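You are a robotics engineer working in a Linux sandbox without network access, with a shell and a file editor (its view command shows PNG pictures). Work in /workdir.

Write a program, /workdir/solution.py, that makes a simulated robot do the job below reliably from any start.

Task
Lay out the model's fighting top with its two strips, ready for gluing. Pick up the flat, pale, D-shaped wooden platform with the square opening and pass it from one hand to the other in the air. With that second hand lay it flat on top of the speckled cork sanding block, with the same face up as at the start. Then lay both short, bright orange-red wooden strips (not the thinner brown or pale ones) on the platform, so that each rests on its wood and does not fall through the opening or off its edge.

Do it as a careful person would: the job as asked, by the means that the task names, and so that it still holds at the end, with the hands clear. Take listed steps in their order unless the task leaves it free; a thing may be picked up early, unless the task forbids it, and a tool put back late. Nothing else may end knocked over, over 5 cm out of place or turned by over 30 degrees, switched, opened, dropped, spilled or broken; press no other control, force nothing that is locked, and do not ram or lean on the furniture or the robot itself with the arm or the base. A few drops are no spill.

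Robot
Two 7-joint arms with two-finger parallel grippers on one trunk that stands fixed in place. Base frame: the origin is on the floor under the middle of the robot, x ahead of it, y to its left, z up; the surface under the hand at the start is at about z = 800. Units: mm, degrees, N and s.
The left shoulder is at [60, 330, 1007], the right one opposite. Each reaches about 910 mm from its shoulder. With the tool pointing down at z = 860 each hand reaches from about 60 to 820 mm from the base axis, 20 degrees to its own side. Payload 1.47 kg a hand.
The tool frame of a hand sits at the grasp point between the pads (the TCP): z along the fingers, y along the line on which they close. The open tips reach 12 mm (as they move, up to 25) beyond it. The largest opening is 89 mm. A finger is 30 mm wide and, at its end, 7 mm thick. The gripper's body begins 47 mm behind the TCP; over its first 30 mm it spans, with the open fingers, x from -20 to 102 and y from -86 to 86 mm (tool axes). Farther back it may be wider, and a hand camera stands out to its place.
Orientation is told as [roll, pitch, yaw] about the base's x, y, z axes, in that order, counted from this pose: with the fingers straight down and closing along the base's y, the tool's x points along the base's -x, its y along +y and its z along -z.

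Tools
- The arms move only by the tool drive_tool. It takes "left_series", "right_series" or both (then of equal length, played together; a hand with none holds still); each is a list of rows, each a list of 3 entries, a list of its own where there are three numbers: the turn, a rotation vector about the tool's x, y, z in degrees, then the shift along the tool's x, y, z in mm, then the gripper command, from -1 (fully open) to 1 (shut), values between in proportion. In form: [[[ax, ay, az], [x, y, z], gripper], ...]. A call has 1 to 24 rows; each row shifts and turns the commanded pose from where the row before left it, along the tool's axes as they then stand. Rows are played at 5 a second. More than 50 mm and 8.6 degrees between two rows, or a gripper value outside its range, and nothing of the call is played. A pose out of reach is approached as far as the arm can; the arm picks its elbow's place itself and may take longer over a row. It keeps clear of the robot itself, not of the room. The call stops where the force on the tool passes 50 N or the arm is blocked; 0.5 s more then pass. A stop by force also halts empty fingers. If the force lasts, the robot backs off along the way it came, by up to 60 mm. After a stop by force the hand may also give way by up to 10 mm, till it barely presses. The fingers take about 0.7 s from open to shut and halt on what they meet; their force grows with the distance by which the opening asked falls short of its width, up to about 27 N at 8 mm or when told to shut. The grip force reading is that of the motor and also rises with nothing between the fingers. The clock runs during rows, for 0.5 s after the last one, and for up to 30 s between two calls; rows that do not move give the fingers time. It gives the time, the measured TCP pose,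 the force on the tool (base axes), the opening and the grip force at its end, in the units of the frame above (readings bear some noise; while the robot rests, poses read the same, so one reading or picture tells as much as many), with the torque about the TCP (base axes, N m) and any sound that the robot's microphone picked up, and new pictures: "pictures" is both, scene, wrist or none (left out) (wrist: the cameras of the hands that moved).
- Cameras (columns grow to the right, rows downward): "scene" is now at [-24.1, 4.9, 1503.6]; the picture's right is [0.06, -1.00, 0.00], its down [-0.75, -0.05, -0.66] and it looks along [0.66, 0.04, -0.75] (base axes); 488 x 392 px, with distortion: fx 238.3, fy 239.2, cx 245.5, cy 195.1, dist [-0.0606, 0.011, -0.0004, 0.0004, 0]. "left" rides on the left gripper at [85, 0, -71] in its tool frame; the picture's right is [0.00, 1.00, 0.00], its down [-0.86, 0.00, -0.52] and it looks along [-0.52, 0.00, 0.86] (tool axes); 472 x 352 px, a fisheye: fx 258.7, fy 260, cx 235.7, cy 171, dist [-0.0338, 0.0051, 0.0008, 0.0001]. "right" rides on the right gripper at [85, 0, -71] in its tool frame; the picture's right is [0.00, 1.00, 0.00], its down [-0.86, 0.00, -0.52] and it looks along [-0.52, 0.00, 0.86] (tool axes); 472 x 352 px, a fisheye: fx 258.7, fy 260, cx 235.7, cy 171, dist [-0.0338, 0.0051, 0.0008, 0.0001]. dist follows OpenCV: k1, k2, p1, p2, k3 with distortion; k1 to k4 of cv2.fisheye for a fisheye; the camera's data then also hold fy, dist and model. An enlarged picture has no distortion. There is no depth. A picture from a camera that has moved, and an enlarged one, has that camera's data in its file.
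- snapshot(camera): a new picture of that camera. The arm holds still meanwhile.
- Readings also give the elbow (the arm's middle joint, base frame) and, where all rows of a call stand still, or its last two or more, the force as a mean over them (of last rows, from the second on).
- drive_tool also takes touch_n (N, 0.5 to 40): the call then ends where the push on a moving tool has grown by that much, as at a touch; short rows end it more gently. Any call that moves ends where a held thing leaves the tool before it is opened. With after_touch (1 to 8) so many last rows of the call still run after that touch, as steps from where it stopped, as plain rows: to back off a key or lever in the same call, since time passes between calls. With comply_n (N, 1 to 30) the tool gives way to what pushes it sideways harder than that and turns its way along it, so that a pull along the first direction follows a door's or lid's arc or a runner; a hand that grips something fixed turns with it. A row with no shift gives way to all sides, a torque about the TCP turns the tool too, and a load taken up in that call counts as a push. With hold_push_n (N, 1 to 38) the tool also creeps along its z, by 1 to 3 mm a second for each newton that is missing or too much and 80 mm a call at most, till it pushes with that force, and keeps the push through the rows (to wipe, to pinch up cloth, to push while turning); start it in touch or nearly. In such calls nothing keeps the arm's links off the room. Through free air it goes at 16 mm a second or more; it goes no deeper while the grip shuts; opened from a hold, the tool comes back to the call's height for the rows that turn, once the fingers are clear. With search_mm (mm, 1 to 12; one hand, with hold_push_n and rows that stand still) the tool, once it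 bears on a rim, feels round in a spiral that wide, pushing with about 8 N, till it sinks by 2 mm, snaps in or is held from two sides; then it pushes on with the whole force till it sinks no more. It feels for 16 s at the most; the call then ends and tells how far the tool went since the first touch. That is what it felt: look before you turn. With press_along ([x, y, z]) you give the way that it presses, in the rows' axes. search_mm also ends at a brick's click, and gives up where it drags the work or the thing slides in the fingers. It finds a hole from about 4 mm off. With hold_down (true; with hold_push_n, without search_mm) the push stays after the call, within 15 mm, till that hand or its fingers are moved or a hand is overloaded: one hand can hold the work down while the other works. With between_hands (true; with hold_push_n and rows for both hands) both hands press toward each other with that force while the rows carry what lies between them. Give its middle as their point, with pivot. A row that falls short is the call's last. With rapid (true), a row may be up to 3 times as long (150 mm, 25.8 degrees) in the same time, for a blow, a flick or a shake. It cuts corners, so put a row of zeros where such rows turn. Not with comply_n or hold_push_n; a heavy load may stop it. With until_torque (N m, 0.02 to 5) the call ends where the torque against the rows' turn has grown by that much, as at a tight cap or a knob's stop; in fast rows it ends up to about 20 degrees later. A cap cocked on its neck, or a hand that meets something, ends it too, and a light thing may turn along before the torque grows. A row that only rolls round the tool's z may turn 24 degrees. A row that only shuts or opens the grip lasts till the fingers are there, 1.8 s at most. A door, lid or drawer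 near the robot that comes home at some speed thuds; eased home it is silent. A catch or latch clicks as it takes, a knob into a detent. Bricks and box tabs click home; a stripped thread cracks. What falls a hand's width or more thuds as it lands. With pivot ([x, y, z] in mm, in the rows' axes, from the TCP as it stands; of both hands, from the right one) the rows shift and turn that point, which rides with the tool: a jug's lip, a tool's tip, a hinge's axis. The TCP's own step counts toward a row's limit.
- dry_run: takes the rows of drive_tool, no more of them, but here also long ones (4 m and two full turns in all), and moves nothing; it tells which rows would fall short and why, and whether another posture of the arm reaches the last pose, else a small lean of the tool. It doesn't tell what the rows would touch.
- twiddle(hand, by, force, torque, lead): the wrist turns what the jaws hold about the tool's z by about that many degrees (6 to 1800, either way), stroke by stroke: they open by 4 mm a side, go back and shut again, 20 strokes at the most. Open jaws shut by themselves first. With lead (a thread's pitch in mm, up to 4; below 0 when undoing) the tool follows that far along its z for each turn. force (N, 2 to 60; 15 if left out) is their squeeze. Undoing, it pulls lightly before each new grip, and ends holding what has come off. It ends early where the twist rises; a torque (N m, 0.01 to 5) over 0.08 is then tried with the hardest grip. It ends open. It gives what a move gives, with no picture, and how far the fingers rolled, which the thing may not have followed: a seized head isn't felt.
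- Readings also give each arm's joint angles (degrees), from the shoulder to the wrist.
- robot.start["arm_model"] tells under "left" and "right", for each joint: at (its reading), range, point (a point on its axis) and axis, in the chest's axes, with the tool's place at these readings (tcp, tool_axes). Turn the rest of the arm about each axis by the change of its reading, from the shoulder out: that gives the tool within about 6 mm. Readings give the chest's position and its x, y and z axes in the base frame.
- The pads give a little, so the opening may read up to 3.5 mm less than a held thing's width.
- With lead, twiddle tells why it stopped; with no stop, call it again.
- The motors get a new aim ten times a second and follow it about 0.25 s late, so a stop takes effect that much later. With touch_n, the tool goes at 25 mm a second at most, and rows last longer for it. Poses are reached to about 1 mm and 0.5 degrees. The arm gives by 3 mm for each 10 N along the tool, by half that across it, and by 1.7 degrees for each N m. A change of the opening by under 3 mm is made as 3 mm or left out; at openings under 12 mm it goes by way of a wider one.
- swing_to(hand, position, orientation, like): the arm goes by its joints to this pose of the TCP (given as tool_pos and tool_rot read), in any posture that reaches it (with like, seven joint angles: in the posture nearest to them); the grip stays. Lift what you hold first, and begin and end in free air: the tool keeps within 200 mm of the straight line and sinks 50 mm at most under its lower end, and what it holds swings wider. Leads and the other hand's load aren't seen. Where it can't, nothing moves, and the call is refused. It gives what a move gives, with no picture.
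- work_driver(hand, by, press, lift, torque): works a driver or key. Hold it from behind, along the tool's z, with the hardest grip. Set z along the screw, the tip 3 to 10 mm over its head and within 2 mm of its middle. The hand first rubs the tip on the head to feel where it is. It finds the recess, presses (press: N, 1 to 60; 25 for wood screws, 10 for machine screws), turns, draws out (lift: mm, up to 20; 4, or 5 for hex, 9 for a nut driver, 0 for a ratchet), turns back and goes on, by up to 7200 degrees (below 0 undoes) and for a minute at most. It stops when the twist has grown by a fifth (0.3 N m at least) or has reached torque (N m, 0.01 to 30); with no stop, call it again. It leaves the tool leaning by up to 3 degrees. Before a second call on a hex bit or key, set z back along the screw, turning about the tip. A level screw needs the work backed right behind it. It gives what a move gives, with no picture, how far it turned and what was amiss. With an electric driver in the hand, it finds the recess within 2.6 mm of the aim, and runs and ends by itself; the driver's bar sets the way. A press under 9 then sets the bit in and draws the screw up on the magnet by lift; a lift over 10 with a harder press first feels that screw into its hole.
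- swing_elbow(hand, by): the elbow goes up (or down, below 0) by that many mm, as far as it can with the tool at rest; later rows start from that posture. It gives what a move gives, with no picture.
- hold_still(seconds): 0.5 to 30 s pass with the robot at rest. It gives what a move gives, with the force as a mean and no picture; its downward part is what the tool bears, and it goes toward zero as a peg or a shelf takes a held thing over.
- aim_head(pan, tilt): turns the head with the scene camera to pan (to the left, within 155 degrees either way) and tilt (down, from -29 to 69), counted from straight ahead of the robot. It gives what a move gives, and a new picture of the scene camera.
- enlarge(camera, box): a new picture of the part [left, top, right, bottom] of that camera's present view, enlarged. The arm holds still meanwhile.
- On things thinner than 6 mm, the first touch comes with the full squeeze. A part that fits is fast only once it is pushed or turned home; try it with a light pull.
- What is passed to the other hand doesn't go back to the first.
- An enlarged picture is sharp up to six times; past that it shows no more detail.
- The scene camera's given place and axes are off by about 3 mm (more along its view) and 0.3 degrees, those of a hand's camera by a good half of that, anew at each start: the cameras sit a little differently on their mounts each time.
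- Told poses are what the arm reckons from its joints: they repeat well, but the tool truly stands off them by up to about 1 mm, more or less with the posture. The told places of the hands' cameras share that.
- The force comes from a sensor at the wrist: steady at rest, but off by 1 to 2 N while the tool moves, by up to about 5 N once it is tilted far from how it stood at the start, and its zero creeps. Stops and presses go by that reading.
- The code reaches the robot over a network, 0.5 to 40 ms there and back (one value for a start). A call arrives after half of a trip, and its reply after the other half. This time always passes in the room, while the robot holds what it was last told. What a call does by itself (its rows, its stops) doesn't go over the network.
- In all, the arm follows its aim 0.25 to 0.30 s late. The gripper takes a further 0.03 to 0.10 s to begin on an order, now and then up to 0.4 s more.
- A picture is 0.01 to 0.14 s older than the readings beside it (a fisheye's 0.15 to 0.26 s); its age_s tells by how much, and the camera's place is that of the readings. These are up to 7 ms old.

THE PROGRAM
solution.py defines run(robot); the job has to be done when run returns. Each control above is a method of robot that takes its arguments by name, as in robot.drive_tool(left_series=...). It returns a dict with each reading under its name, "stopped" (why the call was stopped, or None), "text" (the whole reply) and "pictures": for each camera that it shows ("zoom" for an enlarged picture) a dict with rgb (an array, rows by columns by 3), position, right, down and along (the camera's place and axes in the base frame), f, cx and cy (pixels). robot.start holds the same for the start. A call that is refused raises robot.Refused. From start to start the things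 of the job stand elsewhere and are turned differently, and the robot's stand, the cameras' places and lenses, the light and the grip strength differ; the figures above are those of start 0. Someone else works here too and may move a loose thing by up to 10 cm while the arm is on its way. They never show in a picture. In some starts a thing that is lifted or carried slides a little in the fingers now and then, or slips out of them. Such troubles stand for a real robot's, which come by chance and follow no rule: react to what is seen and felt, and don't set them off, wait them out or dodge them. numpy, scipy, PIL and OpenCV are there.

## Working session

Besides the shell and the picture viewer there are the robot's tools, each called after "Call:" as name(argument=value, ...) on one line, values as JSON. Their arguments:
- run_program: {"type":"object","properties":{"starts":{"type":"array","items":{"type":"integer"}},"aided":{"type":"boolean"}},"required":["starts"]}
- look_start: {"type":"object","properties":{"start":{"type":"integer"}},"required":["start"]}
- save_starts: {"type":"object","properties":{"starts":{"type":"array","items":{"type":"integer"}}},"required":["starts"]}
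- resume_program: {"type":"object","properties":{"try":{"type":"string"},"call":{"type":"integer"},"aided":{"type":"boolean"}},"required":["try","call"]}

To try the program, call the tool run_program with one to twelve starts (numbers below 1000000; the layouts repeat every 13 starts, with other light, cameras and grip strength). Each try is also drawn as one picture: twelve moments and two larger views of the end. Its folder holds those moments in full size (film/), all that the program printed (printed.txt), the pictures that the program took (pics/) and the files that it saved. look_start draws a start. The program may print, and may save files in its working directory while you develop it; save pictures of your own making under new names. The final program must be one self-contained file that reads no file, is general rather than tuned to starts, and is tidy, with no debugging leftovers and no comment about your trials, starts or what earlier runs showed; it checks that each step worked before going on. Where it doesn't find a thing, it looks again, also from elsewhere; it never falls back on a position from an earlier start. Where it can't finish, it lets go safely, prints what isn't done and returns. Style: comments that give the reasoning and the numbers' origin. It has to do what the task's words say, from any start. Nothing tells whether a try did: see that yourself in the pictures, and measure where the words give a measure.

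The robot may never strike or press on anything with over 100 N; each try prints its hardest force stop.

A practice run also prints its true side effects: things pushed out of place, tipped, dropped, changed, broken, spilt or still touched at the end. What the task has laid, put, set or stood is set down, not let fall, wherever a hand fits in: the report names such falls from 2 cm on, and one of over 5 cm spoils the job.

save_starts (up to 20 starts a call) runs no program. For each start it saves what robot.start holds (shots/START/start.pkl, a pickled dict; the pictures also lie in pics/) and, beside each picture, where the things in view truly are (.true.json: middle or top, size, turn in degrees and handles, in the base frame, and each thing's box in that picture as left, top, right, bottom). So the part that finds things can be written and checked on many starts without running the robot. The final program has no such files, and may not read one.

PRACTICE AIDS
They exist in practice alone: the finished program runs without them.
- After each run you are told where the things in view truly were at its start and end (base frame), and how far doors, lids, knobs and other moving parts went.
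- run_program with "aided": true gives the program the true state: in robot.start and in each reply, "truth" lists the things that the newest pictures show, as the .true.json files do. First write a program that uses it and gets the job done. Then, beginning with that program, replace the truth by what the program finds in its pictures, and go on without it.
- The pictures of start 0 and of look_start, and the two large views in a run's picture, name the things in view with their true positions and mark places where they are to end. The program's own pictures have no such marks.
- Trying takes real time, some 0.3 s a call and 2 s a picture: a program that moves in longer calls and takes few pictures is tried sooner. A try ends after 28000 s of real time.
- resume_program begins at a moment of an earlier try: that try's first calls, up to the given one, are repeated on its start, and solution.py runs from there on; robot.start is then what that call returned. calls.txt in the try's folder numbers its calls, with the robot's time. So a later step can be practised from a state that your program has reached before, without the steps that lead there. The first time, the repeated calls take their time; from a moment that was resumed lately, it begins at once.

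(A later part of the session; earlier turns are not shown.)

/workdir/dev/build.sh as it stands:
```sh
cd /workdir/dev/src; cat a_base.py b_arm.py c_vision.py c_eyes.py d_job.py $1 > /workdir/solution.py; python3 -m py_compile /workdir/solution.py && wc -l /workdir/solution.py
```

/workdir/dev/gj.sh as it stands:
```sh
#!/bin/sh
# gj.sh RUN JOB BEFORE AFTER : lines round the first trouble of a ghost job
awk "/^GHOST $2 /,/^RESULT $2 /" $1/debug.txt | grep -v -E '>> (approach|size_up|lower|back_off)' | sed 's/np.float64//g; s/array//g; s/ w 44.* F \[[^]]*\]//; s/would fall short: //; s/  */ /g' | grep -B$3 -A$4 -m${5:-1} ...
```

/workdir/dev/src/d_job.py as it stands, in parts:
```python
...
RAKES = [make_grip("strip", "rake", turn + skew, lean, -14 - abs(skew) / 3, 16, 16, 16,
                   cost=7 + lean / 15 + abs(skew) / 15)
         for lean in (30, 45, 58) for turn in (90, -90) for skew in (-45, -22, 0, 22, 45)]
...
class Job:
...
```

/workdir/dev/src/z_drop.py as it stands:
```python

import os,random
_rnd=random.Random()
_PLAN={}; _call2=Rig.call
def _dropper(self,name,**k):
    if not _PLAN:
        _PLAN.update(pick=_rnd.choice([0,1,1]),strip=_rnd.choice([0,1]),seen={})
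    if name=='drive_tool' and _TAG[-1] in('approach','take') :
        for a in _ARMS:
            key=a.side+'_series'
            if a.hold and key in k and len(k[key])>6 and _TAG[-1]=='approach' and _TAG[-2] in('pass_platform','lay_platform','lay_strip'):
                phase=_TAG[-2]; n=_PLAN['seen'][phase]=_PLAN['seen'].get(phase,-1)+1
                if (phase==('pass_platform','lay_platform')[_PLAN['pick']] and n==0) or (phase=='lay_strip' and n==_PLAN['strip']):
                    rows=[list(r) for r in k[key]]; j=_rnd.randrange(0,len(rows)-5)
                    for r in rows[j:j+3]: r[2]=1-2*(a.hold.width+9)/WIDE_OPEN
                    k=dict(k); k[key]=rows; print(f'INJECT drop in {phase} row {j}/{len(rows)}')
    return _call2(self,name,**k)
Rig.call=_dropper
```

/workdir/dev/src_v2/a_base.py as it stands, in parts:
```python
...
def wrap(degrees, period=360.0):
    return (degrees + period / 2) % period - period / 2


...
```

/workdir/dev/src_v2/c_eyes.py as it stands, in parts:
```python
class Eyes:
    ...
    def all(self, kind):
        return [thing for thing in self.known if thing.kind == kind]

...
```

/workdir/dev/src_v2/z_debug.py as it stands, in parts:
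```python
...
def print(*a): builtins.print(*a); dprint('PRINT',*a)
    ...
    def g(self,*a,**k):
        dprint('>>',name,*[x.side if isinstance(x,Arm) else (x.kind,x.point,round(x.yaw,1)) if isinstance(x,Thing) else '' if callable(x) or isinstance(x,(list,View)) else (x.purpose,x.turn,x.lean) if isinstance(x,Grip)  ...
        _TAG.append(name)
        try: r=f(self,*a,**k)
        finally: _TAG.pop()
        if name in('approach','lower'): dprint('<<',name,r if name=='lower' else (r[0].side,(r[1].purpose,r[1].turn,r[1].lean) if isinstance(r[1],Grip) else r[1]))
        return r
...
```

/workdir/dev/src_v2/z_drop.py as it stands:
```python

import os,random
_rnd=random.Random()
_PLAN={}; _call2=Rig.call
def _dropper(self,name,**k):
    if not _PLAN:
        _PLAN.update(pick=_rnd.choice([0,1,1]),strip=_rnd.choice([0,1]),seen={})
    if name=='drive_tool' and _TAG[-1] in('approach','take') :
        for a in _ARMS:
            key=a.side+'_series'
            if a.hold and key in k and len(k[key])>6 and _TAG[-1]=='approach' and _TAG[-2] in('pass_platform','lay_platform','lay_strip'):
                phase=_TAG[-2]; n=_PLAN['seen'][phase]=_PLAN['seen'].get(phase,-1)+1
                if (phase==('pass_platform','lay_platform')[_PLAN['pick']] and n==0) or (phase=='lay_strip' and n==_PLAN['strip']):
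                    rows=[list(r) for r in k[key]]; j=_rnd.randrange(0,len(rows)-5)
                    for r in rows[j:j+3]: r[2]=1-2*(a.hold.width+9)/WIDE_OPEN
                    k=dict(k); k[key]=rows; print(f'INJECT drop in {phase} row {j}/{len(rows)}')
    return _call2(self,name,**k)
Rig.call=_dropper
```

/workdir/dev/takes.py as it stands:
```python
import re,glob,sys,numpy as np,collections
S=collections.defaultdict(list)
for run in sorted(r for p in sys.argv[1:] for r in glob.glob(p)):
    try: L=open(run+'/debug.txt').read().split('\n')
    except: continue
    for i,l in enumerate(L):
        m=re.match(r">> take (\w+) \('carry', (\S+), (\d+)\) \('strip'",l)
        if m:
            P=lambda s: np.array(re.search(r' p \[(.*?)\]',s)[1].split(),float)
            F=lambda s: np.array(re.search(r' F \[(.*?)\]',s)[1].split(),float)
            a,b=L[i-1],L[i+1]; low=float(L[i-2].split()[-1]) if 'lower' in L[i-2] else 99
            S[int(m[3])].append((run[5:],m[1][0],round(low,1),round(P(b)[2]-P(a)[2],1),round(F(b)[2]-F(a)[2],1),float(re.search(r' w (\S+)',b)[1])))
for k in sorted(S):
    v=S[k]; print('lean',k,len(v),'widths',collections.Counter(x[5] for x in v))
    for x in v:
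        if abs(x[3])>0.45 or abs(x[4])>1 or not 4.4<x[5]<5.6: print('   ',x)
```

```bash
cd /workdir; dev/gj.sh runs/027_start25 3 6 0 1;  awk "/^GHOST 3 /,/^RESULT 3 /" runs/027_start25/debug.txt | grep -A22 -m1 PRINT | cut -c1-210 | sed 's/would fall short: //; s/  */ /g' | grep -v '>>' | head -14; for a in "2 2" "2 7" "3 4" "3 9" "22 7"; do set -- $a; echo "== $a"; dev/gj.sh runs/027_start$1 $2 4 0; done; grep -h -o 'ez [0-9]*' runs/027*/debug.txt | sort -k2 -n | uniq -c | head -4
```

```text
>> lay_platform
192 t362 l 5 p [364.6 337.1 990.3] r [ -0. 58. 105.] q [ -57 -22 15 146 53 94 -135] ez 1297 w 45.0 F [-0.2 -0.2 -0.2] 
193 t365 SWING left p [-160.9 664.3 1089.7] q [-121 -31 -1 132 -1 59 1] ez 1284 None
195 t368 r 11 p [321.6 266.2 895.6] r [ 0. 60. -134.] q [ 123 49 -59 99 175 -1 -126] ez 1178 
196 t370 r 5 p [338.3 303.8 894.8] r [ -0. 60. -135.] q [ 114 53 -53 87 169 -5 -120] ez 1157 
197 t371 r 3 p [338.2 303.6 894.6] r [ -0. 60. -135.] q [ 114 53 -53 87 169 -5 -120] ez 1157 
PRINT Trying again: the right hand didn't arrive (out of reach).
PRINT Trying again: the right hand didn't arrive (out of reach).
198 DRY right hand row 4 (row 4: the arm would meet the other arm; short by 28.0 mm and 0.0 degrees; another posture of the arm reaches the last pose)
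199 DRY right hand row 3, 4, 7, 8, 9 (row 3: the arm would meet the robot's body; short by 21.0 mm and 0.0 degrees; another posture of the arm reaches the last 
200 DRY right hand row 3, 4, 6, 8, 9 (row 3: the arm would meet the robot's body; short by 30.0 mm and 0.0 degrees; another posture of the arm reaches the last 
202 t374 r 16 p [334.8 258.9 895.3] r [ 0. 60. -44.] q [ 73 46 -36 86 86 87 -125] ez 1179 w 44.3 F [ 0.4 -0.1 0. ] 
203 t379 r 5 p [367.6 327.1 884.7] r [ 0. 60. -44.] q [ 64 61 -31 59 88 86 -114] ez 1108 w 44.3 F [ 0.3 -0.3 0.3] 
<< approach ('right', (array([354.9, 339.6, 833. ]), 135.5567103310541))
204 t380 r 3 p [367.1 327.8 873.8] r [ 0. 60. -44.] q [ 64 62 -31 58 88 86 -115] ez 1104 w 44.3 F [ 0. -0.1 -0.2] 
205 t381 r 4 p [367.1 328.2 928.8] r [ 0. 60. -44.] q [ 65 58 -34 58 88 89 -111] ez 1123 w 44.3 F [ 0.3 -0.4 -0.3] 
206 t383 r 6 p [331.2 249.5 989.7] r [ -0. 60. -45.] q [ 74 36 -39 85 81 90 -117] ez 1217 w 44.3 F [ 0.4 -0.2 -0.2] 
207 t386 SWING right p [ 442.9 -444.5 1090.3] q [-29 -31 9 132 7 59 -5] ez 1283 None
208 DRY right hand row 16, 17, 18, 19, 20, 21 (row 16: the arm would meet the other arm; short by 46.0 mm and 10.0 degrees; no clear posture reaches the last po
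209 DRY right hand row 17, 18, 19, 20 (row 17: the arm would meet the other arm; short by 110.0 mm and 0.0 degrees; no clear posture reaches the last pose from 
210 DRY right hand row 17, 18, 19, 20, 21, 22, 23, 24 (row 17: the arm would meet the other arm; short by 18.0 mm and 3.0 degrees; no clear posture reaches the 
== 2 2
156 t295 l 4 p [716.2 3.7 928.8] r [ -0. 58. -166.] q [-95 -69 108 93 31 17 42] ez 1096 
158 t299 l 17 p [563.3 -81.7 894.7] r [-0. 58. 90.] q [-150 -58 159 67 -94 -68 64] ez 1120 
159 t302 l 5 p [ 591.9 -105.9 894.5] r [ 0. 58. 90.] q [-154 -77 153 27 -93 -72 87] ez 1024 
160 t303 l 3 p [ 591.9 -106. 894.5] r [ 0. 58. 90.] q [-154 -77 153 27 -93 -72 86] ez 1024 
PRINT Trying again: the left hand didn't arrive (out of reach).
== 2 7
532 t1005 SWING left p [ 225.9 694.2 1090.2] q [-78 -31 10 131 7 59 -5] ez 1282 None
534 t1011 l 23 p [613.6 -5.9 896.5] r [ -0. 60. 126.] q [ 152 -47 -121 125 -7 -21 -42] ez 1186 
535 t1020 l 9 p [ 787.2 -109. 895.9] r [ 0. 60. 126.] q [ 175 -89 -101 56 -75 20 -8] ez 999 
536 t1021 l 3 p [ 787.8 -110.3 895.7] r [ 0. 60. 127.] q [175 -91 -97 55 -80 22 -7] ez 992 
PRINT Trying again: the left hand didn't arrive (out of reach).
== 3 4
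322 t647 r 3 p [ 819. -217.7 874.4] r [ 0. 20. 137.] q [-159 -73 145 24 17 73 52] ez 1048 
>> take right ('carry', 0, 20) ('strip', ([ 815.8, -215.3, 804.5]), 317.4)
323 t649 r 4 p [ 816.7 -217.7 891.3] r [ 0. 20. 138.] q [-160 -72 145 22 16 75 52] ez 1052 
324 t650 r 3 p [ 815.4 -218.5 900. ] r [ 0. 20. 138.] q [-160 -71 145 22 16 76 51] ez 1056 
PRINT Trying again: the right hand didn't arrive (out of reach).
== 3 9
630 t1260 r 3 p [ 783.6 -220.7 873.8] r [ 0. 10. 125.] q [ 3 70 38 26 -45 85 74] ez 1063 
>> take right ('carry', 0, 10) ('strip', ([ 781.1, -216.4, 804.5]), 305.0)
631 t1261 r 4 p [ 781. -220.6 900.1] r [ -0. 10. 125.] q [ 5 70 36 21 -43 88 72] ez 1063 
632 t1262 r 3 p [ 779.6 -221. 908.9] r [ -0. 10. 125.] q [ 5 69 36 21 -43 89 72] ez 1069 
PRINT Trying again: the right hand didn't arrive (out of reach).
== 22 7
437 t800 r 3 p [512.4 235. 906.5] r [ -0. 60. -75.] q [ 42 42 -5 82 78 57 -113] ez 1187 
438 t801 r 3 p [504.3 266.4 886.9] r [ 0. 60. -75.] q [ 44 47 -4 77 79 54 -112] ez 1167 
439 t802 l 4 p [484.1 337.3 909.5] r [ 0. 58. 105.] q [-175 -44 134 111 -102 -95 25] ez 1190 
440 t803 l 4 p [482.9 339.9 911.5] r [ -0. 58. 105.] q [-175 -44 134 111 -103 -94 25] ez 1193 
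PRINT Trying again: the left hand didn't arrive (out of reach).
      1 ez 935
      1 ez 966
      1 ez 971
      2 ez 972
```

```bash
cd /workdir; cat > dev/src/z_rake.py <<'EOF'

_RK=RAKES[:]
RAKES[:]=[replace(g,cost=g.cost-25-(abs(wrap(g.turn-90,180))/8)) for g in _RK]
_rk=Job.rake
def _rake(self,*a):
    RAKES[:]=_RK; print('RAKE',a[1].turn,a[1].lean); r=_rk(self,*a); print('expect',[(t.point.round(),round(t.yaw%180)) for t in self.eyes.all('strip')]); return r
Job.rake=_rake
EOF
sh dev/build.sh "z_debug.py z_rake.py"
```

```text
1195 /workdir/solution.py
```

Call:
run_program(starts=[0,3,4,6,61,64], aided=true)

```text
start 0: the program ran to its end; ended at 268 s after 177 calls; force stops 0; side effects: none; picture: runs/028_start0/film.png
truly, at the start (base frame, mm): fighting top middle [822.0, 140.0, 805.0], turned 86.0 degrees; sanding block middle [507.0, 55.0, 815.0], turned 39.0 degrees; notched trestletree middle [732.0, -151.0, 805.0], turned -131.0 degrees; notched trestletree middle [413.0, 328.0, 802.0], turned 162.0 degrees; pin vice middle [721.0, 241.0, 810.0], turned -22.0 degrees
truly, at the end (base frame, mm): fighting top middle [505.0, 55.0, 832.0], turned -141.0 degrees; sanding block middle [507.0, 55.0, 815.0], turned 39.0 degrees; notched trestletree middle [490.0, 74.0, 835.0], turned -141.0 degrees; notched trestletree middle [518.0, 35.0, 835.0], turned -142.0 degrees
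truly, parts that move: drill switch turns from -12 (shut) to 12 (open) degrees: -12 at the start, -12 to -12 on the way, -12 at the end; drill chuck turns from 0 (shut) to 360 (open) degrees: 0 at the start, 0 to 0 on the way, 0 at the end; drill quill slides from 0 (shut) to 30 (open) mm: -0 at the start, -0 to -0 on the way, -0 at the end; drill feed lever turns from 0 (shut) to 60 (open) degrees: -0 at the start, -0 to -0 on the way, -0 at the end
RAKE -45 30
expect [(array([417., 329., 804.]), 163), (array([ 684., -155.,  804.]), 94)]
Done: the platform lies on the block with both strips on it.

start 3: the program ran to its end; ended at 245 s after 153 calls; force stops 0; side effects: none; picture: runs/028_start3/film.png
truly, at the start (base frame, mm): fighting top middle [781.0, 97.0, 805.0], turned -86.0 degrees; sanding block middle [438.0, -43.0, 815.0], turned -119.0 degrees; notched trestletree middle [775.0, -166.0, 805.0], turned 65.0 degrees; notched trestletree middle [423.0, 227.0, 802.0], turned -100.0 degrees; pin vice middle [721.0, 191.0, 810.0], turned -22.0 degrees
truly, at the end (base frame, mm): fighting top middle [440.0, -44.0, 832.0], turned -119.0 degrees; sanding block middle [438.0, -43.0, 815.0], turned -119.0 degrees; notched trestletree middle [420.0, -35.0, 835.0], turned -120.0 degrees; notched trestletree middle [460.0, -58.0, 835.0], turned -118.0 degrees
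truly, parts that move: serving bobbin slides from 0 (shut) to 130 (open) mm: 0 at the start, 0 to 0 on the way, 0 at the end; serving lay shaft turns from 0 (shut) to 360 (open) degrees: -0 at the start, -0 to -0 on the way, -0 at the end; serving crank turns from 0 (shut) to 360 (open) degrees: -0 at the start, -0 to -0 on the way, -0 at the end; drill switch turns from -12 (shut) to 12 (open) degrees: -12 at the start, -12 to -12 on the way, -12 at the end; drill feed lever turns from 0 (shut) to 60 (open) degrees: -0 at the start, -0 to -0 on the way, -0 at the end; drill quill slides from 0 (shut) to 30 (open) mm: -0 at the start, -0 to -0 on the way, -0 at the end; drill chuck turns from 0 (shut) to 360 (open) degrees: 0 at the start, 0 to 0 on the way, 0 at the end
RAKE -45 30
expect [(array([415., 229., 804.]), 79), (array([ 719., -188.,  804.]), 110)]
Done: the platform lies on the block with both strips on it.

start 4: the program ran to its end; ended at 253 s after 161 calls; force stops 0; side effects: none; picture: runs/028_start4/film.png
truly, at the start (base frame, mm): fighting top middle [781.0, 97.0, 805.0], turned -86.0 degrees; sanding block middle [452.0, -43.0, 815.0], turned -163.0 degrees; notched trestletree middle [887.0, -166.0, 805.0], turned 91.0 degrees; notched trestletree middle [585.0, 405.0, 802.0], turned -116.0 degrees; pin vice middle [721.0, 191.0, 810.0], turned -22.0 degrees; walnut batten middle [741.0, 37.0, 804.0], turned -129.0 degrees; glue tube middle [748.0, 206.0, 807.0], turned -141.0 degrees; marker cap middle [755.0, 276.0, 807.0], turned 156.0 degrees; empty zip bag middle [796.0, -20.0, 804.0], its own corners [[774.0, 56.0, 804.0], [729.0, -71.0, 804.0], [816.0, -102.0, 804.0], [861.0, 24.0, 804.0]], 100% lying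 open; steel rule middle [761.0, 270.0, 803.0], turned 151.0 degrees; nail file middle [782.0, 149.0, 805.0], turned -12.0 degrees; black bottle cap middle [789.0, 175.0, 807.0], turned -90.0 degrees; paper scrap middle [795.0, 198.0, 804.0], its own corners [[770.0, 210.0, 803.0], [774.0, 163.0, 803.0], [834.0, 188.0, 804.0], [815.0, 219.0, 806.0]], 100% lying open
truly, at the end (base frame, mm): fighting top middle [453.0, -44.0, 832.0], turned -163.0 degrees; sanding block middle [452.0, -43.0, 815.0], turned -163.0 degrees; notched trestletree middle [446.0, -22.0, 835.0], turned 18.0 degrees; notched trestletree middle [457.0, -67.0, 835.0], turned -163.0 degrees
truly, parts that move: drill switch turns from -12 (shut) to 12 (open) degrees: -12 at the start, -12 to -12 on the way, -12 at the end; drill chuck turns from 0 (shut) to 360 (open) degrees: 0 at the start, 0 to 0 on the way, 0 at the end; drill quill slides from 0 (shut) to 30 (open) mm: -0 at the start, -0 to -0 on the way, -0 at the end; drill feed lever turns from 0 (shut) to 60 (open) degrees: -0 at the start, -0 to -0 on the way, -0 at the end
RAKE -68 58
expect [(array([588., 403., 804.]), 63), (array([ 747., -223.,  804.]), 112)]
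Trying again: the strip isn't where it was.
Done: the platform lies on the block with both strips on it.

start 6: the program ran to its end; ended at 220 s after 149 calls; force stops 0; side effects: none; picture: runs/028_start6/film.png
truly, at the start (base frame, mm): fighting top middle [731.0, 97.0, 805.0], turned -86.0 degrees; sanding block middle [523.0, -161.0, 815.0], turned 104.0 degrees; notched trestletree middle [710.0, -143.0, 805.0], turned 113.0 degrees; notched trestletree middle [471.0, 221.0, 802.0], turned 79.0 degrees; cotton rag middle [690.0, -398.0, 801.0], its own corners [[614.0, -344.0, 801.0], [615.0, -346.0, 803.0], [765.0, -348.0, 802.0], [764.0, -347.0, 801.0]], 52% lying open; walnut batten middle [691.0, 37.0, 804.0], turned -129.0 degrees; pin vice middle [671.0, 191.0, 810.0], turned -22.0 degrees; empty zip bag middle [746.0, -20.0, 804.0], its own corners [[724.0, 56.0, 804.0], [679.0, -71.0, 804.0], [766.0, -102.0, 804.0], [811.0, 24.0, 804.0]], 100% lying open
truly, at the end (base frame, mm): fighting top middle [523.0, -158.0, 832.0], turned -76.0 degrees; sanding block middle [523.0, -161.0, 815.0], turned 104.0 degrees; notched trestletree middle [501.0, -163.0, 835.0], turned 104.0 degrees; notched trestletree middle [546.0, -152.0, 835.0], turned 104.0 degrees
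truly, parts that move: drill switch turns from -12 (shut) to 12 (open) degrees: -12 at the start, -12 to -12 on the way, -12 at the end; drill chuck turns from 0 (shut) to 360 (open) degrees: 0 at the start, 0 to 0 on the way, 0 at the end; drill quill slides from 0 (shut) to 30 (open) mm: -0 at the start, -0 to -0 on the way, -0 at the end
RAKE -112 30
expect [(array([473., 225., 804.]), 80), (array([ 658., -144.,  804.]), 91)]
Done: the platform lies on the block with both strips on it.

start 61: the program ran to its end; ended at 258 s after 167 calls; force stops 0; side effects: none; picture: runs/028_start61/film.png
truly, at the start (base frame, mm): fighting top middle [483.0, 621.0, 805.0], turned -41.0 degrees; sanding block middle [374.0, 303.0, 815.0], turned 90.0 degrees; notched trestletree middle [786.0, 495.0, 805.0], turned -158.0 degrees; notched trestletree middle [123.0, 467.0, 802.0], turned 171.0 degrees; marker cap middle [339.0, 730.0, 807.0], turned -159.0 degrees; steel rule middle [347.0, 729.0, 803.0], turned -164.0 degrees; glue tube cap middle [365.0, 677.0, 810.0], turned -96.0 degrees; pin vice middle [375.0, 645.0, 810.0], turned 23.0 degrees; glue tube middle [384.0, 675.0, 807.0], turned -96.0 degrees; flat marker middle [391.0, 750.0, 807.0], turned -159.0 degrees; lime strip middle [406.0, 734.0, 804.0], turned -164.0 degrees; pencil middle [230.0, 937.0, 804.0], turned -41.0 degrees; paper scrap middle [422.0, 703.0, 804.0], its own corners [[396.0, 693.0, 803.0], [432.0, 662.0, 803.0], [457.0, 722.0, 804.0], [421.0, 731.0, 806.0]], 100% lying open; narrow lime strip middle [430.0, 735.0, 804.0], turned -164.0 degrees; black bottle cap middle [434.0, 682.0, 807.0], turned -45.0 degrees; thread hank middle [431.0, 795.0, 804.0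], turned -45.0 degrees
truly, at the end (base frame, mm): fighting top middle [375.0, 303.0, 832.0], turned -90.0 degrees; sanding block middle [375.0, 304.0, 815.0], turned 90.0 degrees; notched trestletree middle [398.0, 301.0, 835.0], turned 90.0 degrees; notched trestletree middle [350.0, 300.0, 835.0], turned 90.0 degrees; pencil middle [230.0, 937.0, 804.0], turned -41.0 degrees
truly, parts that move: drill switch turns from -12 (shut) to 12 (open) degrees: -12 at the start, -12 to -12 on the way, -12 at the end; drill quill slides from 0 (shut) to 30 (open) mm: -0 at the start, -0 to -0 on the way, -0 at the end; drill chuck turns from 0 (shut) to 360 (open) degrees: 0 at the start, 0 to 0 on the way, 0 at the end; vice knob turns from 0 (shut) to 2160 (open) degrees: 0 at the start, 0 to 0 on the way, 0 at the end; vice jaw slides from 0 (shut) to 18 (open) mm: 0 at the start, 0 to 0 on the way, 0 at the end; sanding disc turns from 0 (shut) to 360 (open) degrees: 0 at the start, 0 to 0 on the way, 0 at the end; sander switch turns from -12 (shut) to 12 (open) degrees: -12 at the start, -12 to -12 on the way, -12 at the end
Done: the platform lies on the block with both strips on it.

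start 64: the program ran to its end; ended at 372 s after 249 calls; force stops 0; side effects: none; picture: runs/028_start64/film.png
truly, at the start (base frame, mm): fighting top middle [389.0, 573.0, 805.0], turned -135.0 degrees; sanding block middle [374.0, 408.0, 815.0], turned -120.0 degrees; notched trestletree middle [716.0, 500.0, 805.0], turned -105.0 degrees; notched trestletree middle [246.0, 368.0, 802.0], turned -34.0 degrees; walnut batten middle [462.0, 586.0, 804.0], turned -84.0 degrees; pin vice middle [339.0, 680.0, 810.0], turned 23.0 degrees; nail file middle [412.0, 694.0, 805.0], turned 33.0 degrees; empty zip bag middle [541.0, 585.0, 804.0], its own corners [[472.0, 622.0, 804.0], [530.0, 501.0, 804.0], [613.0, 540.0, 804.0], [556.0, 662.0, 804.0]], 100% lying open; glue tube middle [348.0, 710.0, 807.0], turned -96.0 degrees; glue tube cap middle [329.0, 712.0, 810.0], turned -96.0 degrees; black bottle cap middle [398.0, 717.0, 807.0], turned -45.0 degrees; paper scrap middle [386.0, 738.0, 804.0], its own corners [[360.0, 729.0, 803.0], [397.0, 698.0, 803.0], [421.0, 758.0, 804.0], [385.0, 767.0, 806.0]], 100% lying open; lime strip middle [370.0, 769.0, 804.0], turned -164.0 degrees; narrow lime strip middle [395.0, 770.0, 804.0], turned -164.0 degrees; marker cap middle [303.0, 765.0, 807.0], turned -159.0 degrees; steel rule middle [311.0, 765.0, 803.0], turned -164.0 degrees
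truly, at the end (base frame, mm): fighting top middle [374.0, 408.0, 832.0], turned 60.0 degrees; sanding block middle [374.0, 408.0, 815.0], turned -120.0 degrees; notched trestletree middle [398.0, 396.0, 835.0], turned 60.0 degrees; notched trestletree middle [357.0, 420.0, 835.0], turned -120.0 degrees
truly, parts that move: drill switch turns from -12 (shut) to 12 (open) degrees: -12 at the start, -12 to -12 on the way, -12 at the end; drill chuck turns from 0 (shut) to 360 (open) degrees: 0 at the start, 0 to 0 on the way, 0 at the end; drill quill slides from 0 (shut) to 30 (open) mm: -0 at the start, -0 to -0 on the way, -0 at the end; drill feed lever turns from 0 (shut) to 60 (open) degrees: -0 at the start, -0 to -0 on the way, -0 at the end; serving bobbin slides from 0 (shut) to 130 (open) mm: 0 at the start, 0 to 0 on the way, 0 at the end
Trying again: no hand finds a way.
Trying again: no hand finds a way.
RAKE -45 30
expect [(array([249., 366., 804.]), 147), (array([674., 473., 804.]), 121)]
Done: the platform lies on the block with both strips on it.
```

```bash
cd /workdir; for s in 0 3 4 6 64; do echo == $s; grep -A14 '>> rake' runs/028_start$s/debug.txt | grep -E '^[0-9]+ t' | head -2 | sed -E 's/ q \[.*ez [0-9]+//'; grep -A60 '>> rake' runs/028_start$s/debug.txt | grep -E 'SIGHT.*strip' | head -2 | cut -c1-120; done; echo; grep -B22 -m2 'PRINT' runs/028_start64/debug.txt | grep -v -E 'snapshot|enlarge' | sed 's/would fall short: //; s/np.float64//g; s/  */ /g' | cut -c1-170 | awk 'NR<=9 || /PRINT|>>/'; python3 dev/takes.py 'runs/028*' | sed 's/np.float64//g'
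```

```text
== 0
108 t174 r 21 p [ 688.4 -154.5  832.3] r [   0.   30. -176.] w 16.1 F [1.8 0.2 3.6] 
109 t176 r 7 p [ 713.5 -153.1  886.6] r [   0.   30. -176.] w 16.1 F [-0.3 -0.2  0.5] 
   SIGHT left strip 65 [414.7 327.4 804.5] 162.3 s1.00 err [ 1.7 -0.6  1. ] 0.3 tilt 0
   SIGHT left strip 65 [519.5  36.5 836. ] -141.8 s1.00 err [ 1.5  1.5 -0.5] 0.2 tilt 0
== 3
86 t147 r 24 p [ 723.1 -186.1  830.9] r [   0.   30. -160.] w 15.6 F [ 0.1 -0.1  0.3] 
87 t149 r 7 p [ 746.4 -177.8  886.6] r [   0.   30. -160.] w 15.6 F [ 0.  -0.1 -0.1] 
   SIGHT right strip 65 [425.3 228.7 804.5] 79.5 s1.00 err [2.3 1.7 1. ] -0.5 tilt 0
   SIGHT right strip 65 [462.6 -57.1 836. ] 61.3 s1.00 err [ 2.6  0.9 -0.5] -0.7 tilt 0
== 4
84 t140 r 24 p [ 811.7 -196.4  829. ] r [   0.   58. -158.] w 15.6 F [ 0.2  2.5 -1.3] 
85 t145 r 22 p [ 738.1 -226.5  828.8] r [  -0.   58. -158.] w 15.6 F [-0.2  2.8 -2.4] 
   SIGHT left strip 65 [585.7 403.5 804.5] 64.2 s1.00 err [ 0.7 -1.5  1. ] 0.2 tilt 0
   SIGHT left strip 65 [455.5 -68.8 836. ] -163.1 s1.00 err [-1.5 -1.8 -0.5] -0.1 tilt 0
== 6
79 t121 r 19 p [ 663.3 -143.6  832. ] r [   0.   30. -179.] w 16.0 F [0.6 0.9 1.8] 
80 t123 r 7 p [ 687.7 -143.4  887. ] r [   0.   30. -179.] w 16.0 F [-0.3  0.5 -0.5] 
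   SIGHT left strip 65 [472.1 217.8 804.5] 79.1 s1.00 err [ 1.1 -3.2  1. ] 0.1 tilt 0
   SIGHT left strip 65 [ 547.9 -153.8  836. ] 104.0 s1.00 err [ 1.9 -1.8 -0.5] -0.0 tilt 0
== 64
180 t275 l 21 p [677.2 474.5 832.1] r [  -0.   30. -149.] w 15.5 F [-0.7  0.1  1.4] 
181 t277 l 7 p [699.3 488.2 886.7] r [  -0.   30. -149.] w 16.1 F [-0.3  0.2  0.5] 
   SIGHT left strip 65 [246.9 369.2 804.5] 145.8 s1.00 err [0.9 1.2 1. ] -0.2 tilt 0
   SIGHT left strip 65 [359.2 419.8 836. ] 60.4 s1.00 err [ 2.2 -0.2 -0.5] 0.4 tilt 0

 hold fits [(0.82, 0.0), (0.82, 0.4), (0.82, 0.4)]
 HOLD after [ 0.7 0. 37.1] 57.9 err [-0.3 1. 0.6] -0.1 tilt 0
98 t167 l 3 p [428.5 297.3 893.8] r [ 0. 58. 105.] q [-163 -42 125 129 -101 -94 14] ez 1204 w 74.1 F [0.1 0.4 0.1] 
99 t168 r 4 p [450.9 217. 906.9] r [ -0. 60. -75.] q [ 173 -53 -115 104 24 21 -93] ez 1161 w 84.9 F [-0.4 -0.4 -0.1] 
100 t171 r 10 p [440.6 250.2 887.6] r [ -0. 60. -75.] q [ 175 -65 -111 101 -1 16 -74] ez 1109 w 84.9 F [-0.3 -0.5 0. ] 
101 t172 r 1 p [441.4 250.3 887.8] r [ 0. 60. -75.] q [ 175 -65 -111 101 -1 17 -74] ez 1109 w 74.1 F [ 0.1 -0.1 0. ] 
102 t173 l 1 p [428.5 297.3 893.8] r [ 0. 58. 105.] q [-163 -42 125 130 -100 -94 14] ez 1204 w 88.7 F [0.2 0.3 0.3] 
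103 t175 l 7 p [412.4 355.1 931.1] r [ 0. 58. 105.] q [-175 -35 128 124 -112 -94 17] ez 1226 w 88.7 F [0.1 0.1 0.3] 
>> lay_platform
>> size_up_block
>> approach <generator object Job.layings at 0x7f0883920500>
PRINT Trying again: no hand finds a way.
>> back_off
>> lay_platform
>> size_up_block
>> approach <generator object Job.layings at 0x7f08839209c0>
PRINT Trying again: no hand finds a way.
lean 10 7 widths Counter({4.7: 2, 5.2: 2, 5.1: 2, 5.3: 1})
    ('028_start0', 'l', -1.5, (-0.6), (-0.8), 4.7)
    ('028_start3', 'r', -0.3, (-0.5), (-0.7), 5.1)
lean 20 3 widths Counter({4.8: 2, 4.7: 1})
lean 33 1 widths Counter({5.1: 1})
lean 60 1 widths Counter({4.8: 1})
```

```bash
cd /workdir; for s in 0 3 4 6 64; do echo == $s; grep -A200 '>> rake' runs/028_start$s/debug.txt | grep -E 'SIGHT.*strip.* 804.5|PRINT|reach_for' | tail -n +4 | cut -c1-120; done; grep -A32 -m1 'PRINT' runs/028_start64/debug.txt | grep -v -E 'snapshot|enlarge' | sed 's/would fall short: //; s/np.float64//g; s/  */ /g' | cut -c1-170 | tail -n +7
```

```text
== 0
>> reach_for ('strip', array([ 684. , -155. ,  804.5]), 93.9) 
   SIGHT right strip 65 [ 683.  -149.6  804.5] 94.2 s1.00 err [-0.   0.4 -2. ] 0.2 tilt 0
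PRINT Done: the platform lies on the block with both strips on it.
== 3
>> reach_for ('strip', array([ 718.9, -187.8,  804.5]), 109.9) 
   SIGHT right strip 65 [ 714.9 -179.2  804.5] 109.9 s1.00 err [-0.1 -2.2 -2. ] -0.1 tilt 0
PRINT Done: the platform lies on the block with both strips on it.
== 4
>> reach_for ('strip', array([ 746.8, -222.9,  804.5]), 112.1) 
   SIGHT right strip 65 [ 762.7 -183.7  804.5] 50.6 s1.00 err [-0.3 -0.7 -2. ] -0.4 tilt 0
PRINT Trying again: the strip isn't where it was.
   SIGHT scene strip 230 [ 766.7 -187.3  804.5] 52.0 s1.00 err [ 3.7 -4.3 -2. ] 1.0 tilt 0
   SIGHT scene strip 65 [ 766.9 -187.3  804.5] 52.2 s1.00 err [ 3.9 -4.3 -2. ] 1.2 tilt 0
>> reach_for ('strip', array([ 766.9, -187.3,  804.5]), 52.2) 
   SIGHT right strip 65 [ 762.3 -183.1  804.5] 51.2 s1.00 err [-0.7 -0.1 -2. ] 0.2 tilt 0
PRINT Done: the platform lies on the block with both strips on it.
== 6
>> reach_for ('strip', array([ 658.2, -143.8,  804.5]), 91.1) 
   SIGHT right strip 65 [ 658.  -150.7  804.5] 91.2 s1.00 err [-0.  -0.7 -2. ] 0.2 tilt 0
PRINT Done: the platform lies on the block with both strips on it.
== 64
>> reach_for ('strip', array([673.7, 472.5, 804.5]), 121.1) 
   SIGHT left strip 65 [667.9 478.6 804.5] 121.3 s1.00 err [-1.1 -0.4 -2. ] 0.3 tilt 0
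PRINT Done: the platform lies on the block with both strips on it.
116 DRY right hand row 14, 15, 16, 17 (row 14: joint 1 at its end (1 is at the shoulder); short by 34.0 mm and 0.0 degrees; another posture of the arm reaches t
117 DRY right hand row 12, 13, 14, 15 (row 12: joint 1 at its end (1 is at the shoulder); short by 34.0 mm and 0.0 degrees; another posture of the arm reaches t
118 DRY right hand row 5, 6, 7, 8 (row 5: joint 1 at its end (1 is at the shoulder); short by 3.0 mm and 0.0 degrees; another posture of the arm reaches the las
119 DRY right hand row 8, 9, 10, 11 (row 8: joint 1 at its end (1 is at the shoulder); short by 3.0 mm and 0.0 degrees; another posture of the arm reaches the l
120 DRY right hand row 9, 10, 11, 12 (row 9: joint 1 at its end (1 is at the shoulder); short by 3.0 mm and 0.0 degrees; another posture of the arm reaches the 
121 DRY right hand row 9, 10, 11, 12, 13, 14, 15, 16, 17, 18 (row 9: joint 1 at its end (1 is at the shoulder); short by 4.0 mm and 2.0 degrees; no clear postur
122 DRY right hand row 11, 12, 13, 14, 15, 16, 17, 18, 19 (row 11: joint 1 at its end (1 is at the shoulder); short by 0.0 mm and 9.0 degrees; no clear posture 
123 DRY right hand row 12, 13, 14, 15, 16, 18, 19, 20, 21 (row 12: joint 1 at its end (1 is at the shoulder); short by 4.0 mm and 2.0 degrees; no clear posture 
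PRINT Trying again: no hand finds a way.
>> back_off
>> put_aside right
>> approach 
125 t185 r 6 p [426.8 206.7 894.8] r [ -0. 60. -94.] q [ 170 -55 -111 122 3 -11 -64] ez 1157 w 74.1 F [-0.3 -0.3 0.1] 
126 t188 r 4 p [435.1 219.5 869.6] r [ -0. 60. -94.] q [ 173 -59 -114 118 2 -11 -65] ez 1137 w 74.1 F [-0.3 -0.4 0.1] 
<< approach ('right', (array([436.7, 236.9, 803. ]), 86.39091275631793))
>> set_down right [436.7 236.9 803. ] 86.39091275631793
127 t189 r 4 p [436. 220.1 840.1] r [ 1. 60. -93.] q [ 175 -63 -116 117 0 -14 -68] ez 1115 w 74.1 F [-0.4 -0.5 0.1] 
>> lower Stance(point=array([435.6, 219.6, 814.9]), yaw=86.39091275631793, lean=60)
128 t191 r 6 p [435.3 218.5 823.7] r [ 0. 60. -93.] q [ 175 -65 -118 116 0 -14 -68] ez 1105 w 74.1 F [-0.5 -0.5 0.2] 
129 t192 r 15 p [435.9 219.8 822.1] r [ -0. 60. -94.] q [ 175 -66 -117 116 0 -14 -68] ez 1100 w 74.1 F [-0.5 -0.6 0.7] TOUCH
130 t193 r 2 p [435.1 218.7 822.1] r [ -0. 60. -94.] q [ 175 -66 -117 116 0 -14 -68] ez 1100 w 74.1 F [-0.3 -0.6 0.3] 
131 t194 r 14 p [435.1 218.8 822.1] r [ -0. 60. -94.] q [ 175 -66 -117 116 0 -14 -68] ez 1100 w 74.1 F [-0.4 -0.6 0.9] TOUCH
132 t195 r 2 p [435.1 218.8 822.1] r [ -0. 60. -94.] q [ 175 -66 -117 116 0 -14 -68] ez 1100 w 74.1 F [-0.6 -0.6 0.7] 
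<< lower 7.245817582000768
133 t196 r 3 p [435.3 218.7 822.9] r [ 0. 60. -93.] q [ 175 -65 -118 116 0 -14 -68] ez 1104 w 74.1 F [-0.4 -0.5 0.2] 
134 t197 r 1 p [435.3 218.7 822.9] r [ 0. 60. -93.] q [ 175 -65 -118 116 0 -14 -68] ez 1104 w 83.1 F [-0.3 -0.5 0.3] 
135 t199 r 5 p [434.7 218.6 878.2] r [ 0. 60. -93.] q [ 173 -57 -114 118 2 -11 -64] ez 1145 w 83.1 F [-0.5 -0.6 0.3] 
```

```bash
cd /workdir; sh dev/build.sh "z_debug.py z_drop.py"
```

```text
1206 /workdir/solution.py
```

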